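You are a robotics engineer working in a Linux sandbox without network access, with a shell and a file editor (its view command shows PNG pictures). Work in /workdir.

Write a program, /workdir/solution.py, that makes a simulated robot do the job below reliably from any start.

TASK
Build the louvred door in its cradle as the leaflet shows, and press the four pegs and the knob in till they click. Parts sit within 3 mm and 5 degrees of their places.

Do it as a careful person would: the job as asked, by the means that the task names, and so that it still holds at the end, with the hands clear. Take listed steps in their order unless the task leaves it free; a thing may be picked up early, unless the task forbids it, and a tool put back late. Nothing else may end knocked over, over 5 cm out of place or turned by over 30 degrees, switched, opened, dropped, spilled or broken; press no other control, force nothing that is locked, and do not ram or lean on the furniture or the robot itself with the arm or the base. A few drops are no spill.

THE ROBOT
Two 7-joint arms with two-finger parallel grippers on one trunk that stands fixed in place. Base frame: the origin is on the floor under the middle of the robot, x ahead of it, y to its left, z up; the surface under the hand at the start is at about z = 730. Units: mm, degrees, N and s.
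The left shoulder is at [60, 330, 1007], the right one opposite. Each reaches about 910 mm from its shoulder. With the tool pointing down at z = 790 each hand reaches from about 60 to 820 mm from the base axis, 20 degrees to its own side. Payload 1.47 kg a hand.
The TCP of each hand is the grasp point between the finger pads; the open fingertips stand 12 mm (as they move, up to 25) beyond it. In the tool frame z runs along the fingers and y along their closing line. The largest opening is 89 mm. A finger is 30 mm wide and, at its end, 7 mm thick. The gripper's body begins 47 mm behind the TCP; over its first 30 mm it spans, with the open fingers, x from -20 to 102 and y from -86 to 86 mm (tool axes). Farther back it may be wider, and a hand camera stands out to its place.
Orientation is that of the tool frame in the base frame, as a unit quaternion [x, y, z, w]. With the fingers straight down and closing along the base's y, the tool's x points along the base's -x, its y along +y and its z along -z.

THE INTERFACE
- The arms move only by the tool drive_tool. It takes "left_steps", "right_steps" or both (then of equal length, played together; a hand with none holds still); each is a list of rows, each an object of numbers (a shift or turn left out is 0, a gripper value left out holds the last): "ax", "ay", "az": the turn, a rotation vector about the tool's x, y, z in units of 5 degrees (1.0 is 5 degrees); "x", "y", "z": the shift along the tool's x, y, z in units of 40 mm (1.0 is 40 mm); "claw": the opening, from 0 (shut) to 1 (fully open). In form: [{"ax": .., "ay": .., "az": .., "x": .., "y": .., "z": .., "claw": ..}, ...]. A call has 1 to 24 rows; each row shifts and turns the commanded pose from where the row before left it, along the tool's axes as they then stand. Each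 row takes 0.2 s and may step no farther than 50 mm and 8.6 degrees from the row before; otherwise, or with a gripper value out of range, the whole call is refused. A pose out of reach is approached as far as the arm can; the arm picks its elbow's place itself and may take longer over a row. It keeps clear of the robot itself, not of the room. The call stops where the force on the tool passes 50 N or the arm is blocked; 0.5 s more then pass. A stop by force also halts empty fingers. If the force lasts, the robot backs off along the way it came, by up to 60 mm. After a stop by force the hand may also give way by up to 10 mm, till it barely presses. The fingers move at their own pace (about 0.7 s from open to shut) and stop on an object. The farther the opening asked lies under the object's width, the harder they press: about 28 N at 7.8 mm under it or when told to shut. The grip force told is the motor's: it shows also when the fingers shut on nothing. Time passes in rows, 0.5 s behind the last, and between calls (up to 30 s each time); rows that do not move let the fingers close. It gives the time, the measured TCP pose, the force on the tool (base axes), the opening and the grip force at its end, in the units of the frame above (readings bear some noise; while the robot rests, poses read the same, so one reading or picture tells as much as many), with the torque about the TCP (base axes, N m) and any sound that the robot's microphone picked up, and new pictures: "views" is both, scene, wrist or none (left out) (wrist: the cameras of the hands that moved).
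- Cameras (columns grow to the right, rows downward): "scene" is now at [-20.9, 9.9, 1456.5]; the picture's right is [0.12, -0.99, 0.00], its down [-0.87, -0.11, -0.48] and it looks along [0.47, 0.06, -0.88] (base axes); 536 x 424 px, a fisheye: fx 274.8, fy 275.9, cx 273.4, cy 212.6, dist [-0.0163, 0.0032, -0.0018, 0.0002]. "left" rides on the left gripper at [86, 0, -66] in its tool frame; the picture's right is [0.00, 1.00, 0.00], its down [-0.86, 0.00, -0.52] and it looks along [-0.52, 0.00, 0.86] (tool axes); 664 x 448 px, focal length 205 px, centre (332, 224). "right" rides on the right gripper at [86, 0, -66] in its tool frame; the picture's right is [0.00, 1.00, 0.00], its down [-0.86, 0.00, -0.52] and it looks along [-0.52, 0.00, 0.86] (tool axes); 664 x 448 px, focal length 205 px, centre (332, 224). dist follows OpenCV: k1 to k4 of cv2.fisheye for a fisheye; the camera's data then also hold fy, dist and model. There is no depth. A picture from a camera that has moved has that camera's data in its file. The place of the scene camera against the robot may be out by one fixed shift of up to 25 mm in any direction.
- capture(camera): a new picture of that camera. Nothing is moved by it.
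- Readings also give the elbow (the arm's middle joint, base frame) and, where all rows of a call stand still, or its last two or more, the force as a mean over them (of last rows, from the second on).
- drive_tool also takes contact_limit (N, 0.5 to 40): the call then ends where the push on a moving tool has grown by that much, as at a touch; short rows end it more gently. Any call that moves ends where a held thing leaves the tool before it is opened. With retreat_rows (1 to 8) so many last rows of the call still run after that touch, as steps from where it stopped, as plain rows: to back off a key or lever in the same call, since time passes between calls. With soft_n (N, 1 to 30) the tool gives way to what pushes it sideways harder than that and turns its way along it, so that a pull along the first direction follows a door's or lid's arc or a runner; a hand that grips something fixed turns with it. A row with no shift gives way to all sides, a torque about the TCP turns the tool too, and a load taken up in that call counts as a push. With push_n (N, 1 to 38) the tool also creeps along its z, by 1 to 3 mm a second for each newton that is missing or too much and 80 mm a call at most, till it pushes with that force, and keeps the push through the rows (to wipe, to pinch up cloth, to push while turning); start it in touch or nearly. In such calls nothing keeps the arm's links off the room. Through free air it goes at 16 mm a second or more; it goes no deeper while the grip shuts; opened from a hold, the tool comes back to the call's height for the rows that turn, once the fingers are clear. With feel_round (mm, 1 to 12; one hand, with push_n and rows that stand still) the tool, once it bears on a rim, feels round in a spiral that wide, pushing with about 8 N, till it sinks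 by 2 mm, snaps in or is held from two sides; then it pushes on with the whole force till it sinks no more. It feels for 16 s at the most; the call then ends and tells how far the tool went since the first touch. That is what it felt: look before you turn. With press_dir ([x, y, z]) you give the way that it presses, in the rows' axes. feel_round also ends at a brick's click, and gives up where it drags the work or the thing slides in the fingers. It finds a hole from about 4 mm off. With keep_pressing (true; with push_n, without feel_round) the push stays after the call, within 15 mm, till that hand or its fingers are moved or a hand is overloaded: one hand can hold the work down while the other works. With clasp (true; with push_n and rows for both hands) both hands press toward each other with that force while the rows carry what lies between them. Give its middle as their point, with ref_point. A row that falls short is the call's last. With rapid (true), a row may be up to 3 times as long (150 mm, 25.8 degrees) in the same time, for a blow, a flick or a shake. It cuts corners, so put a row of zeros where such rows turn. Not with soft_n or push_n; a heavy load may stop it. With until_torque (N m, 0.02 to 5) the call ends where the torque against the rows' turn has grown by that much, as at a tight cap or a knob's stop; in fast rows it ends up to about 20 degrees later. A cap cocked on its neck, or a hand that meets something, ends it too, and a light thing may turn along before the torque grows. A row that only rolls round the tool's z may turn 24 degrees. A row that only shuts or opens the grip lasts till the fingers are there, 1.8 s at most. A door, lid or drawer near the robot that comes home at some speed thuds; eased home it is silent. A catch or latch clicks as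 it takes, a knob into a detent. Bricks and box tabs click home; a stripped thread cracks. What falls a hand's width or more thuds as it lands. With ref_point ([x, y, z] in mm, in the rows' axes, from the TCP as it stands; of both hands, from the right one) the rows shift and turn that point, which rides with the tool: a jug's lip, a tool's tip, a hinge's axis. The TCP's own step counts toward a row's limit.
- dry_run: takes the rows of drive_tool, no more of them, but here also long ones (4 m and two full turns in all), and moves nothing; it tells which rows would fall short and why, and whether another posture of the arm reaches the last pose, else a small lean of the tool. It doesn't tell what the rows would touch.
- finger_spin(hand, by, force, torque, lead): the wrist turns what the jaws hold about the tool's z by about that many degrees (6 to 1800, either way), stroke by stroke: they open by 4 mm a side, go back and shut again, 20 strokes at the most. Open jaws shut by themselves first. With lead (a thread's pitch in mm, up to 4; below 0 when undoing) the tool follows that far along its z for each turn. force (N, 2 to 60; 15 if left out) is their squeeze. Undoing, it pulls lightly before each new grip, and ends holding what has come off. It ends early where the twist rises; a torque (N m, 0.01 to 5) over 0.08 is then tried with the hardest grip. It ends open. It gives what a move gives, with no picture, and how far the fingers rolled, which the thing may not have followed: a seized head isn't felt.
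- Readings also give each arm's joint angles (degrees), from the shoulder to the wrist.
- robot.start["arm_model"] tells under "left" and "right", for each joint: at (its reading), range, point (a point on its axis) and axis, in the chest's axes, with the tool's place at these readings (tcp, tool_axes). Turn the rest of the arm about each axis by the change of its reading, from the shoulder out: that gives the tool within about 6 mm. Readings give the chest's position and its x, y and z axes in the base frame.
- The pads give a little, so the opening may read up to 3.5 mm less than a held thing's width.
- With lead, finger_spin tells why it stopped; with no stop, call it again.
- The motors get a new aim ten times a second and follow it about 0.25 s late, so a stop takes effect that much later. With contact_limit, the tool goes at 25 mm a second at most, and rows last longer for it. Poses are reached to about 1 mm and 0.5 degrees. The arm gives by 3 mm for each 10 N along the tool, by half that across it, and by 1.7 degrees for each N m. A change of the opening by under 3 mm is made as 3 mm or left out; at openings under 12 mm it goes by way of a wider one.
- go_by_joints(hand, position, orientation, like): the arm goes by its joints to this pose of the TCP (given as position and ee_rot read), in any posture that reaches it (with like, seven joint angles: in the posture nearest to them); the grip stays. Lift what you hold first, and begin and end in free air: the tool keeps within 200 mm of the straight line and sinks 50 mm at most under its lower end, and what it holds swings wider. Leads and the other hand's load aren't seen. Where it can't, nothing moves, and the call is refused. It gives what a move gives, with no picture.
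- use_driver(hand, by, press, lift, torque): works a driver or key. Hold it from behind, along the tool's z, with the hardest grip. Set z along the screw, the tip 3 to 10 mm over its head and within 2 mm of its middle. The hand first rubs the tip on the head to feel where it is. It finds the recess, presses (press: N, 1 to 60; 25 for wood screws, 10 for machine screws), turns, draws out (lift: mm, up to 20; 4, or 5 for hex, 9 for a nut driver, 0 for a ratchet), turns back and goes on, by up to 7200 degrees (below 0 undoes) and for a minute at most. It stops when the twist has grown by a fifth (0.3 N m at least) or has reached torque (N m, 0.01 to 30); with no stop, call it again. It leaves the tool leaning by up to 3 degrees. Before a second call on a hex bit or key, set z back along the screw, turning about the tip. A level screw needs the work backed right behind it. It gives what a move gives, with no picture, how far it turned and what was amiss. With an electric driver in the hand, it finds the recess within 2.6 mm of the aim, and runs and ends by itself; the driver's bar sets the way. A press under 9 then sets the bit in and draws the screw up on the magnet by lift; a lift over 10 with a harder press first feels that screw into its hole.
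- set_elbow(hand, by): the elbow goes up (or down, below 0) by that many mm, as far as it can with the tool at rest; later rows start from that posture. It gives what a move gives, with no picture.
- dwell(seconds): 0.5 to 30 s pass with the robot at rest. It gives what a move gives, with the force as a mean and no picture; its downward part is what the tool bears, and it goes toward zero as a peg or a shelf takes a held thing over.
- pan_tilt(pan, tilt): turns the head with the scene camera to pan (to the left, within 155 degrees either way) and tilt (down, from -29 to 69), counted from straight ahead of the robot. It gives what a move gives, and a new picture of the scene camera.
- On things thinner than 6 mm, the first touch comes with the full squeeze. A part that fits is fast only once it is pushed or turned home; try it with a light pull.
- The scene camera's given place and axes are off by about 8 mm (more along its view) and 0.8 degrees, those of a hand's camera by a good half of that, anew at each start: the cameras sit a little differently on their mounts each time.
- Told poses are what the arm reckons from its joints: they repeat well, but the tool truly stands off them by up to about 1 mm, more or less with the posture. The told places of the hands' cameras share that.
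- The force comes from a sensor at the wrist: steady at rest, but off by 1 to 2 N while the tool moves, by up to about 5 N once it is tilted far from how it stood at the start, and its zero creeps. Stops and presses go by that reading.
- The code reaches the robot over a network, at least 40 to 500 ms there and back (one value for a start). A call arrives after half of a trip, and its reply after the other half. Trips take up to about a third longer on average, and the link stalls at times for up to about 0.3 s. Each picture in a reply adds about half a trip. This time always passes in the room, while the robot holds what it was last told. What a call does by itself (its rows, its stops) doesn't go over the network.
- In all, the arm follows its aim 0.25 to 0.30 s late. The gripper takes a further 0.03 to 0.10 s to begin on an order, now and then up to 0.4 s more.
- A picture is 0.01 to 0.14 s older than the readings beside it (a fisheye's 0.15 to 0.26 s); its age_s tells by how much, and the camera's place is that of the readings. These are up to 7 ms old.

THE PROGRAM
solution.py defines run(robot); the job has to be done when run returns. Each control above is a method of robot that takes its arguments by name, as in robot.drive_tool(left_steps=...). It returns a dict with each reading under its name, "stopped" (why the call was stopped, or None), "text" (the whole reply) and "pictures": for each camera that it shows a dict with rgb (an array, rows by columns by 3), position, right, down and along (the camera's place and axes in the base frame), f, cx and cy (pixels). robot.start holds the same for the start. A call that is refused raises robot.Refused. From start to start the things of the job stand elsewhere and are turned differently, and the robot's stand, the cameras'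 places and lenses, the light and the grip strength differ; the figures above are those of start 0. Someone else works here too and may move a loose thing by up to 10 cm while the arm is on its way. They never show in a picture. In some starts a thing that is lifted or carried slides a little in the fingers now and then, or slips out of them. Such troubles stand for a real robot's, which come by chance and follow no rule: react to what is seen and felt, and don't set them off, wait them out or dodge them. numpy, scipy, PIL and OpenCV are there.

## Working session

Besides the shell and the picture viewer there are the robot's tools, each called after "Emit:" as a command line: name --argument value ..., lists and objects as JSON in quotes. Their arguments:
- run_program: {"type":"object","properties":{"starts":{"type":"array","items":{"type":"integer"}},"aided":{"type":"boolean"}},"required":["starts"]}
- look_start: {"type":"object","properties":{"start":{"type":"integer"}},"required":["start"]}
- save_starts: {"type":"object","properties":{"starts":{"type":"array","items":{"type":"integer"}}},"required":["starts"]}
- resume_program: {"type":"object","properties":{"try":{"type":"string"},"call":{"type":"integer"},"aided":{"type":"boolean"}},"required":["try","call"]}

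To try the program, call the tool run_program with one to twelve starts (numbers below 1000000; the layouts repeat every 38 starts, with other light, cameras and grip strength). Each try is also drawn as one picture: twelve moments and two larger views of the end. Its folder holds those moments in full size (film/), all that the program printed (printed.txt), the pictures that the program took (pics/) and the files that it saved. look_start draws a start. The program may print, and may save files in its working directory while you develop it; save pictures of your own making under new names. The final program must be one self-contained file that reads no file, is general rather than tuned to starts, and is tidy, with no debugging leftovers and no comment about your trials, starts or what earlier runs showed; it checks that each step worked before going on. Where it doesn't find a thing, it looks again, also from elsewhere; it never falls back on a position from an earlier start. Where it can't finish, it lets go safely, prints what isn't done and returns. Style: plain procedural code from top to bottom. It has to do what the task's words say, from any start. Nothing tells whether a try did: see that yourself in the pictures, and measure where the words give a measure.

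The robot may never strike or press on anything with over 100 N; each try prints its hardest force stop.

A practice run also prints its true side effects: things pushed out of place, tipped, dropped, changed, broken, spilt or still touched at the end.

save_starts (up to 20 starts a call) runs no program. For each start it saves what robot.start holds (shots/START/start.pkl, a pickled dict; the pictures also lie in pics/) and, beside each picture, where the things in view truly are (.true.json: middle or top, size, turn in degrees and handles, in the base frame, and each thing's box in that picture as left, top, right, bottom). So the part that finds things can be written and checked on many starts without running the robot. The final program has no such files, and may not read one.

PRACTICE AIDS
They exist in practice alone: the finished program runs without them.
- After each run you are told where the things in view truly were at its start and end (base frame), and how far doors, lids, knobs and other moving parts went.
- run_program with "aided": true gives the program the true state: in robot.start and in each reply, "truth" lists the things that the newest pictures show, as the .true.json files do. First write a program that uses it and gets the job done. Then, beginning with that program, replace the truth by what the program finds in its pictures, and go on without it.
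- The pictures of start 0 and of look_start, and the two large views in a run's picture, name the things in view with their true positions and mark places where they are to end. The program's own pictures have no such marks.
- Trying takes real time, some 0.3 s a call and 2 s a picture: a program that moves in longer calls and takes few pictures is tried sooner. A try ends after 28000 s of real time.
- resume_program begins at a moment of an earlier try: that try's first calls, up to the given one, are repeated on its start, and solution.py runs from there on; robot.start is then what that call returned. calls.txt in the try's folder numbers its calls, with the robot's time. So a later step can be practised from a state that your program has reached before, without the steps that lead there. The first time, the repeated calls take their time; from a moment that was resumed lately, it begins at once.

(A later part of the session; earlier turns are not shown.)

Emit:
run_program --starts '[2033,2014,2017,2020,2032,2037,2041,2049]' --aided false

```text
start 2033: the program ran to its end; ended at 1212 s after 716 calls; force stops 0; side effects: none; picture: runs/051_start2033/film.png
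truly, at the start (base frame, mm): hinge stile middle [427.0, 182.0, 763.0], turned -87.0 degrees; knob stile middle [359.0, 178.0, 763.0], turned -87.0 degrees; tenoned rail middle [504.0, -229.0, 810.0], turned -76.0 degrees; tenoned rail middle [407.0, -399.0, 750.0], turned 30.0 degrees; louvre slat middle [533.0, -142.0, 808.0], turned -89.0 degrees; louvre slat middle [538.0, -201.0, 809.0], turned -89.0 degrees; louvre slat middle [534.0, -262.0, 808.0], turned -89.0 degrees; louvre slat middle [603.0, -141.0, 808.0], turned -89.0 degrees; louvre slat middle [604.0, -201.0, 808.0], turned -89.0 degrees; louvre slat middle [605.0, -261.0, 808.0], turned -89.0 degrees; louvre slat middle [673.0, -140.0, 808.0], turned -89.0 degrees; louvre slat middle [674.0, -200.0, 808.0], turned -89.0 degrees; louvre slat middle [675.0, -260.0, 808.0], turned -89.0 degrees; walnut peg middle [476.0, -306.0, 736.0], turned -155.0 degrees; walnut peg middle [370.0, -172.0, 759.0], turned 90.0 degrees; walnut peg middle [377.0, -339.0, 736.0], turned -94.0 degrees
truly, at the end (base frame, mm): hinge stile middle [545.0, 110.0, 797.0], turned -90.0 degrees; knob stile middle [545.0, 110.0, 951.0], turned -90.0 degrees; tenoned rail middle [544.0, 260.0, 874.0], turned -90.0 degrees; tenoned rail middle [545.0, -40.0, 874.0], turned -90.0 degrees; louvre slat middle [545.0, 222.0, 868.0], turned -55.0 degrees; louvre slat middle [545.0, 138.0, 868.0], turned -55.0 degrees; louvre slat middle [545.0, 54.0, 868.0], turned -55.0 degrees; louvre slat middle [545.0, 194.0, 868.0], turned -55.0 degrees; louvre slat middle [545.0, 110.0, 868.0], turned -55.0 degrees; louvre slat middle [545.0, 26.0, 868.0], turned -55.0 degrees; louvre slat middle [545.0, 166.0, 868.0], turned -55.0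 degrees; louvre slat middle [545.0, 82.0, 868.0], turned -55.0 degrees; louvre slat middle [545.0, -2.0, 868.0], turned -55.0 degrees; walnut peg middle [532.0, -40.0, 802.0], turned -90.0 degrees; walnut peg middle [531.0, 260.0, 802.0], turned 91.0 degrees; walnut peg middle [531.0, 260.0, 946.0], turned 90.0 degrees
The door is built.

start 2014: the program ran to its end; ended at 1263 s after 714 calls; force stops 0; side effects: none; picture: runs/051_start2014/film.png
truly, at the start (base frame, mm): hinge stile middle [377.0, 256.0, 763.0], turned -80.0 degrees; knob stile middle [310.0, 244.0, 763.0], turned -80.0 degrees; tenoned rail middle [390.0, -70.0, 820.0], turned -90.0 degrees; tenoned rail middle [401.0, -232.0, 814.0], turned -127.0 degrees; louvre slat middle [482.0, -51.0, 808.0], turned -87.0 degrees; louvre slat middle [485.0, -111.0, 808.0], turned -87.0 degrees; louvre slat middle [488.0, -171.0, 808.0], turned -87.0 degrees; louvre slat middle [552.0, -48.0, 808.0], turned -87.0 degrees; louvre slat middle [555.0, -108.0, 808.0], turned -87.0 degrees; louvre slat middle [558.0, -168.0, 808.0], turned -87.0 degrees; louvre slat middle [622.0, -45.0, 808.0], turned -87.0 degrees; louvre slat middle [625.0, -105.0, 808.0], turned -87.0 degrees; louvre slat middle [628.0, -165.0, 808.0], turned -87.0 degrees; walnut peg middle [276.0, -133.0, 736.0], turned -87.0 degrees; walnut peg middle [279.0, -60.0, 736.0], turned -83.0 degrees; walnut peg middle [320.0, -110.0, 759.0], turned 90.0 degrees
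truly, at the end (base frame, mm): hinge stile middle [494.0, 205.0, 797.0], turned -90.0 degrees; knob stile middle [494.0, 206.0, 951.0], turned -90.0 degrees; tenoned rail middle [494.0, 355.0, 874.0], turned 90.0 degrees; tenoned rail middle [494.0, 55.0, 874.0], turned -90.0 degrees; louvre slat middle [494.0, 317.0, 868.0], turned -55.0 degrees; louvre slat middle [494.0, 233.0, 868.0], turned -55.0 degrees; louvre slat middle [494.0, 149.0, 868.0], turned -55.0 degrees; louvre slat middle [494.0, 289.0, 868.0], turned -55.0 degrees; louvre slat middle [494.0, 205.0, 868.0], turned -55.0 degrees; louvre slat middle [494.0, 121.0, 868.0], turned -55.0 degrees; louvre slat middle [494.0, 261.0, 868.0], turned -55.0 degrees; louvre slat middle [494.0, 177.0, 868.0], turned 125.0 degrees; louvre slat middle [494.0, 93.0, 868.0], turned -55.0 degrees; walnut peg middle [481.0, 55.0, 802.0], turned -90.0 degrees; walnut peg middle [482.0, 356.0, 946.0], turned 91.0 degrees; walnut peg middle [481.0, 355.0, 802.0], turned 90.0 degrees
The door is built.

start 2017: the program ran to its end; ended at 1315 s after 717 calls; force stops 0; side effects: none; picture: runs/051_start2017/film.png
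truly, at the start (base frame, mm): hinge stile middle [312.0, 210.0, 763.0], turned -86.0 degrees; knob stile middle [245.0, 205.0, 763.0], turned -86.0 degrees; tenoned rail middle [340.0, -120.0, 820.0], turned -90.0 degrees; tenoned rail middle [340.0, -200.0, 820.0], turned -90.0 degrees; louvre slat middle [442.0, -132.0, 808.0], turned -92.0 degrees; louvre slat middle [440.0, -192.0, 808.0], turned -92.0 degrees; louvre slat middle [438.0, -252.0, 808.0], turned -92.0 degrees; louvre slat middle [512.0, -135.0, 808.0], turned -92.0 degrees; louvre slat middle [510.0, -195.0, 808.0], turned -92.0 degrees; louvre slat middle [508.0, -255.0, 808.0], turned -92.0 degrees; louvre slat middle [582.0, -137.0, 808.0], turned -92.0 degrees; louvre slat middle [580.0, -197.0, 808.0], turned -92.0 degrees; louvre slat middle [578.0, -257.0, 808.0], turned -92.0 degrees; walnut peg middle [228.0, -251.0, 736.0], turned 78.0 degrees; walnut peg middle [378.0, -79.0, 736.0], turned -99.0 degrees; walnut peg middle [273.0, -273.0, 736.0], turned 170.0 degrees
truly, at the end (base frame, mm): hinge stile middle [445.0, 160.0, 797.0], turned -90.0 degrees; knob stile middle [445.0, 160.0, 951.0], turned -90.0 degrees; tenoned rail middle [445.0, 310.0, 874.0], turned 90.0 degrees; tenoned rail middle [445.0, 10.0, 874.0], turned -90.0 degrees; louvre slat middle [445.0, 272.0, 868.0], turned -55.0 degrees; louvre slat middle [445.0, 188.0, 868.0], turned -55.0 degrees; louvre slat middle [445.0, 104.0, 868.0], turned -55.0 degrees; louvre slat middle [445.0, 244.0, 868.0], turned -55.0 degrees; louvre slat middle [445.0, 160.0, 868.0], turned -55.0 degrees; louvre slat middle [445.0, 76.0, 868.0], turned -55.0 degrees; louvre slat middle [445.0, 216.0, 868.0], turned -55.0 degrees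; louvre slat middle [445.0, 132.0, 868.0], turned -55.0 degrees; louvre slat middle [445.0, 48.0, 868.0], turned -55.0 degrees; walnut peg middle [432.0, 310.0, 946.0], turned -90.0 degrees; walnut peg middle [432.0, 310.0, 802.0], turned 91.0 degrees; white knob middle [424.0, 160.0, 955.0], turned 90.0 degrees
The door is built.

start 2020: the program ran to its end; ended at 1791 s after 1047 calls; force stops 0; side effects: none; picture: runs/051_start2020/film.png
truly, at the start (base frame, mm): hinge stile middle [322.0, 312.0, 763.0], turned -88.0 degrees; knob stile middle [254.0, 310.0, 763.0], turned -88.0 degrees; tenoned rail middle [340.0, 30.0, 820.0], turned -90.0 degrees; tenoned rail middle [382.0, -85.0, 750.0], turned -95.0 degrees; louvre slat middle [432.0, 16.0, 808.0], turned -88.0 degrees; louvre slat middle [433.0, -44.0, 808.0], turned -88.0 degrees; louvre slat middle [435.0, -104.0, 808.0], turned -88.0 degrees; louvre slat middle [502.0, 18.0, 808.0], turned -88.0 degrees; louvre slat middle [503.0, -42.0, 808.0], turned -88.0 degrees; louvre slat middle [505.0, -102.0, 808.0], turned -88.0 degrees; louvre slat middle [572.0, 20.0, 808.0], turned -88.0 degrees; louvre slat middle [573.0, -40.0, 808.0], turned -88.0 degrees; louvre slat middle [575.0, -100.0, 808.0], turned -88.0 degrees; walnut peg middle [228.0, 35.0, 736.0], turned 68.0 degrees; walnut peg middle [226.0, -66.0, 736.0], turned -77.0 degrees; walnut peg middle [270.0, -10.0, 759.0], turned 90.0 degrees
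truly, at the end (base frame, mm): hinge stile middle [445.0, 310.0, 797.0], turned -90.0 degrees; knob stile middle [445.0, 310.0, 951.0], turned -90.0 degrees; tenoned rail middle [445.0, 461.0, 874.0], turned 90.0 degrees; tenoned rail middle [445.0, 160.0, 874.0], turned 90.0 degrees; louvre slat middle [445.0, 422.0, 868.0], turned -55.0 degrees; louvre slat middle [445.0, 338.0, 868.0], turned -55.0 degrees; louvre slat middle [445.0, 254.0, 868.0], turned -55.0 degrees; louvre slat middle [445.0, 394.0, 868.0], turned -55.0 degrees; louvre slat middle [445.0, 310.0, 868.0], turned -55.0 degrees; louvre slat middle [445.0, 226.0, 868.0], turned -55.0 degrees; louvre slat middle [445.0, 366.0, 868.0], turned -55.0 degrees; louvre slat middle [445.0, 282.0, 868.0], turned -55.0 degrees; louvre slat middle [445.0, 198.0, 868.0], turned 125.0 degrees; walnut peg middle [432.0, 460.0, 802.0], turned 90.0 degrees; walnut peg middle [432.0, 161.0, 802.0], turned -90.0 degrees; walnut peg middle [432.0, 460.0, 946.0], turned 90.0 degrees
slat: the slat would not go in
The door is built.

start 2032: the program ran to its end; ended at 1114 s after 648 calls; force stops 0; side effects: none; picture: runs/051_start2032/film.png
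truly, at the start (base frame, mm): hinge stile middle [429.0, 150.0, 763.0], turned -84.0 degrees; knob stile middle [361.0, 143.0, 763.0], turned -84.0 degrees; tenoned rail middle [440.0, -120.0, 820.0], turned -90.0 degrees; tenoned rail middle [378.0, -308.0, 764.0], turned -169.0 degrees; louvre slat middle [532.0, -94.0, 808.0], turned -88.0 degrees; louvre slat middle [535.0, -154.0, 808.0], turned -88.0 degrees; louvre slat middle [537.0, -214.0, 808.0], turned -88.0 degrees; louvre slat middle [602.0, -91.0, 808.0], turned -88.0 degrees; louvre slat middle [605.0, -151.0, 808.0], turned -88.0 degrees; louvre slat middle [607.0, -211.0, 808.0], turned -88.0 degrees; louvre slat middle [672.0, -88.0, 808.0], turned -88.0 degrees; louvre slat middle [675.0, -148.0, 808.0], turned -88.0 degrees; louvre slat middle [677.0, -208.0, 808.0], turned -88.0 degrees; walnut peg middle [338.0, -260.0, 736.0], turned -20.0 degrees; walnut peg middle [370.0, -122.0, 759.0], turned 90.0 degrees; walnut peg middle [370.0, -160.0, 759.0], turned 90.0 degrees
truly, at the end (base frame, mm): hinge stile middle [545.0, 160.0, 797.0], turned -90.0 degrees; knob stile middle [545.0, 160.0, 951.0], turned -90.0 degrees; tenoned rail middle [545.0, 310.0, 874.0], turned -90.0 degrees; tenoned rail middle [545.0, 10.0, 874.0], turned 90.0 degrees; louvre slat middle [545.0, 272.0, 868.0], turned -55.0 degrees; louvre slat middle [545.0, 188.0, 868.0], turned -55.0 degrees; louvre slat middle [545.0, 104.0, 868.0], turned -55.0 degrees; louvre slat middle [545.0, 244.0, 868.0], turned -55.0 degrees; louvre slat middle [545.0, 160.0, 868.0], turned -55.0 degrees; louvre slat middle [545.0, 76.0, 868.0], turned -55.0 degrees; louvre slat middle [545.0, 216.0, 868.0], turned 125.0 degrees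; louvre slat middle [545.0, 132.0, 868.0], turned -55.0 degrees; louvre slat middle [545.0, 48.0, 868.0], turned -55.0 degrees; walnut peg middle [533.0, 310.0, 802.0], turned 90.0 degrees; walnut peg middle [532.0, 310.0, 946.0], turned 90.0 degrees; walnut peg middle [532.0, 10.0, 802.0], turned 90.0 degrees
The door is built.

start 2037: the program ran to its end; ended at 1567 s after 827 calls; force stops 0; side effects: none; picture: runs/051_start2037/film.png
truly, at the start (base frame, mm): hinge stile middle [374.0, 175.0, 763.0], turned -100.0 degrees; knob stile middle [307.0, 187.0, 763.0], turned -100.0 degrees; tenoned rail middle [390.0, -120.0, 820.0], turned -90.0 degrees; tenoned rail middle [404.0, -290.0, 744.0], turned -79.0 degrees; louvre slat middle [480.0, -105.0, 808.0], turned -90.0 degrees; louvre slat middle [480.0, -165.0, 808.0], turned -90.0 degrees; louvre slat middle [480.0, -225.0, 808.0], turned -90.0 degrees; louvre slat middle [550.0, -105.0, 808.0], turned -90.0 degrees; louvre slat middle [550.0, -165.0, 808.0], turned -90.0 degrees; louvre slat middle [550.0, -225.0, 808.0], turned -90.0 degrees; louvre slat middle [620.0, -105.0, 808.0], turned -90.0 degrees; louvre slat middle [620.0, -165.0, 808.0], turned -90.0 degrees; louvre slat middle [620.0, -225.0, 808.0], turned -90.0 degrees; walnut peg middle [426.0, -77.0, 736.0], turned 77.0 degrees; walnut peg middle [273.0, -83.0, 736.0], turned -126.0 degrees; walnut peg middle [320.0, -160.0, 759.0], turned 90.0 degrees
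truly, at the end (base frame, mm): hinge stile middle [495.0, 160.0, 797.0], turned -90.0 degrees; knob stile middle [495.0, 160.0, 951.0], turned -90.0 degrees; tenoned rail middle [495.0, 310.0, 874.0], turned -90.0 degrees; tenoned rail middle [495.0, 10.0, 874.0], turned 90.0 degrees; louvre slat middle [495.0, 272.0, 868.0], turned -55.0 degrees; louvre slat middle [495.0, 188.0, 868.0], turned -55.0 degrees; louvre slat middle [495.0, 104.0, 868.0], turned -55.0 degrees; louvre slat middle [495.0, 244.0, 868.0], turned -55.0 degrees; louvre slat middle [495.0, 160.0, 868.0], turned -55.0 degrees; louvre slat middle [495.0, 76.0, 868.0], turned -55.0 degrees; louvre slat middle [495.0, 216.0, 868.0], turned 125.0 degrees; louvre slat middle [495.0, 132.0, 868.0], turned -55.0 degrees; louvre slat middle [495.0, 48.0, 868.0], turned -55.0 degrees; walnut peg middle [482.0, 10.0, 802.0], turned -90.0 degrees; walnut peg middle [481.0, 310.0, 946.0], turned 90.0 degrees; walnut peg middle [482.0, 10.0, 946.0], turned -90.0 degrees
peg: the hand was held up
The door is built.

start 2041: the program ran to its end; ended at 1316 s after 776 calls; force stops 0; side effects: none; picture: runs/051_start2041/film.png
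truly, at the start (base frame, mm): hinge stile middle [472.0, 224.0, 763.0], turned -88.0 degrees; knob stile middle [404.0, 222.0, 763.0], turned -88.0 degrees; tenoned rail middle [490.0, -70.0, 820.0], turned -90.0 degrees; tenoned rail middle [490.0, -150.0, 820.0], turned -90.0 degrees; louvre slat middle [587.0, -69.0, 808.0], turned -97.0 degrees; louvre slat middle [580.0, -128.0, 808.0], turned -97.0 degrees; louvre slat middle [573.0, -188.0, 808.0], turned -97.0 degrees; louvre slat middle [657.0, -77.0, 808.0], turned -97.0 degrees; louvre slat middle [650.0, -136.0, 808.0], turned -97.0 degrees; louvre slat middle [642.0, -196.0, 808.0], turned -97.0 degrees; louvre slat middle [726.0, -85.0, 808.0], turned -97.0 degrees; louvre slat middle [719.0, -145.0, 808.0], turned -97.0 degrees; louvre slat middle [712.0, -204.0, 808.0], turned -97.0 degrees; walnut peg middle [379.0, -22.0, 736.0], turned 90.0 degrees; walnut peg middle [371.0, -192.0, 736.0], turned 149.0 degrees; walnut peg middle [488.0, -231.0, 736.0], turned 163.0 degrees
truly, at the end (base frame, mm): hinge stile middle [595.0, 210.0, 797.0], turned -90.0 degrees; knob stile middle [595.0, 210.0, 951.0], turned -90.0 degrees; tenoned rail middle [595.0, 360.0, 874.0], turned -90.0 degrees; tenoned rail middle [595.0, 60.0, 874.0], turned -90.0 degrees; louvre slat middle [595.0, 322.0, 868.0], turned -55.0 degrees; louvre slat middle [595.0, 266.0, 868.0], turned -55.0 degrees; louvre slat middle [595.0, 210.0, 868.0], turned -55.0 degrees; louvre slat middle [595.0, 294.0, 868.0], turned 125.0 degrees; louvre slat middle [595.0, 238.0, 868.0], turned -55.0 degrees; louvre slat middle [595.0, 182.0, 868.0], turned -55.0 degrees; louvre slat middle [595.0, 154.0, 868.0], turned -55.0 degrees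; louvre slat middle [595.0, 126.0, 868.0], turned -55.0 degrees; louvre slat middle [595.0, 98.0, 868.0], turned 125.0 degrees; walnut peg middle [582.0, 360.0, 946.0], turned 90.0 degrees; walnut peg middle [582.0, 60.0, 802.0], turned -90.0 degrees; walnut peg middle [582.0, 360.0, 802.0], turned 90.0 degrees
The door is built.

start 2049: the program ran to its end; ended at 1369 s after 712 calls; force stops 0; side effects: none; picture: runs/051_start2049/film.png
truly, at the start (base frame, mm): hinge stile middle [406.0, 228.0, 763.0], turned -91.0 degrees; knob stile middle [338.0, 229.0, 763.0], turned -91.0 degrees; tenoned rail middle [440.0, -120.0, 820.0], turned -90.0 degrees; tenoned rail middle [440.0, -200.0, 820.0], turned -90.0 degrees; louvre slat middle [530.0, -105.0, 808.0], turned -90.0 degrees; louvre slat middle [530.0, -165.0, 808.0], turned -90.0 degrees; louvre slat middle [530.0, -225.0, 808.0], turned -90.0 degrees; louvre slat middle [600.0, -105.0, 808.0], turned -90.0 degrees; louvre slat middle [600.0, -165.0, 808.0], turned -90.0 degrees; louvre slat middle [600.0, -225.0, 808.0], turned -90.0 degrees; louvre slat middle [670.0, -105.0, 808.0], turned -90.0 degrees; louvre slat middle [670.0, -165.0, 808.0], turned -90.0 degrees; louvre slat middle [670.0, -225.0, 808.0], turned -90.0 degrees; walnut peg middle [480.0, -82.0, 736.0], turned 78.0 degrees; walnut peg middle [332.0, -79.0, 736.0], turned -89.0 degrees; walnut peg middle [408.0, -286.0, 736.0], turned -63.0 degrees
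truly, at the end (base frame, mm): hinge stile middle [545.0, 161.0, 797.0], turned -90.0 degrees; knob stile middle [545.0, 161.0, 951.0], turned -90.0 degrees; tenoned rail middle [545.0, 311.0, 874.0], turned -90.0 degrees; tenoned rail middle [546.0, 11.0, 874.0], turned -90.0 degrees; louvre slat middle [545.0, 273.0, 868.0], turned -55.0 degrees; louvre slat middle [545.0, 189.0, 868.0], turned -55.0 degrees; louvre slat middle [545.0, 104.0, 868.0], turned -55.0 degrees; louvre slat middle [545.0, 245.0, 868.0], turned -55.0 degrees; louvre slat middle [545.0, 160.0, 868.0], turned -55.0 degrees; louvre slat middle [545.0, 77.0, 868.0], turned -55.0 degrees; louvre slat middle [545.0, 217.0, 868.0], turned 125.0 degrees; louvre slat middle [545.0, 133.0, 868.0], turned -55.0 degrees; louvre slat middle [545.0, 49.0, 868.0], turned -55.0 degrees; walnut peg middle [533.0, 11.0, 802.0], turned -90.0 degrees; walnut peg middle [532.0, 311.0, 946.0], turned -90.0 degrees; walnut peg middle [532.0, 311.0, 802.0], turned 90.0 degrees
The door is built.
```

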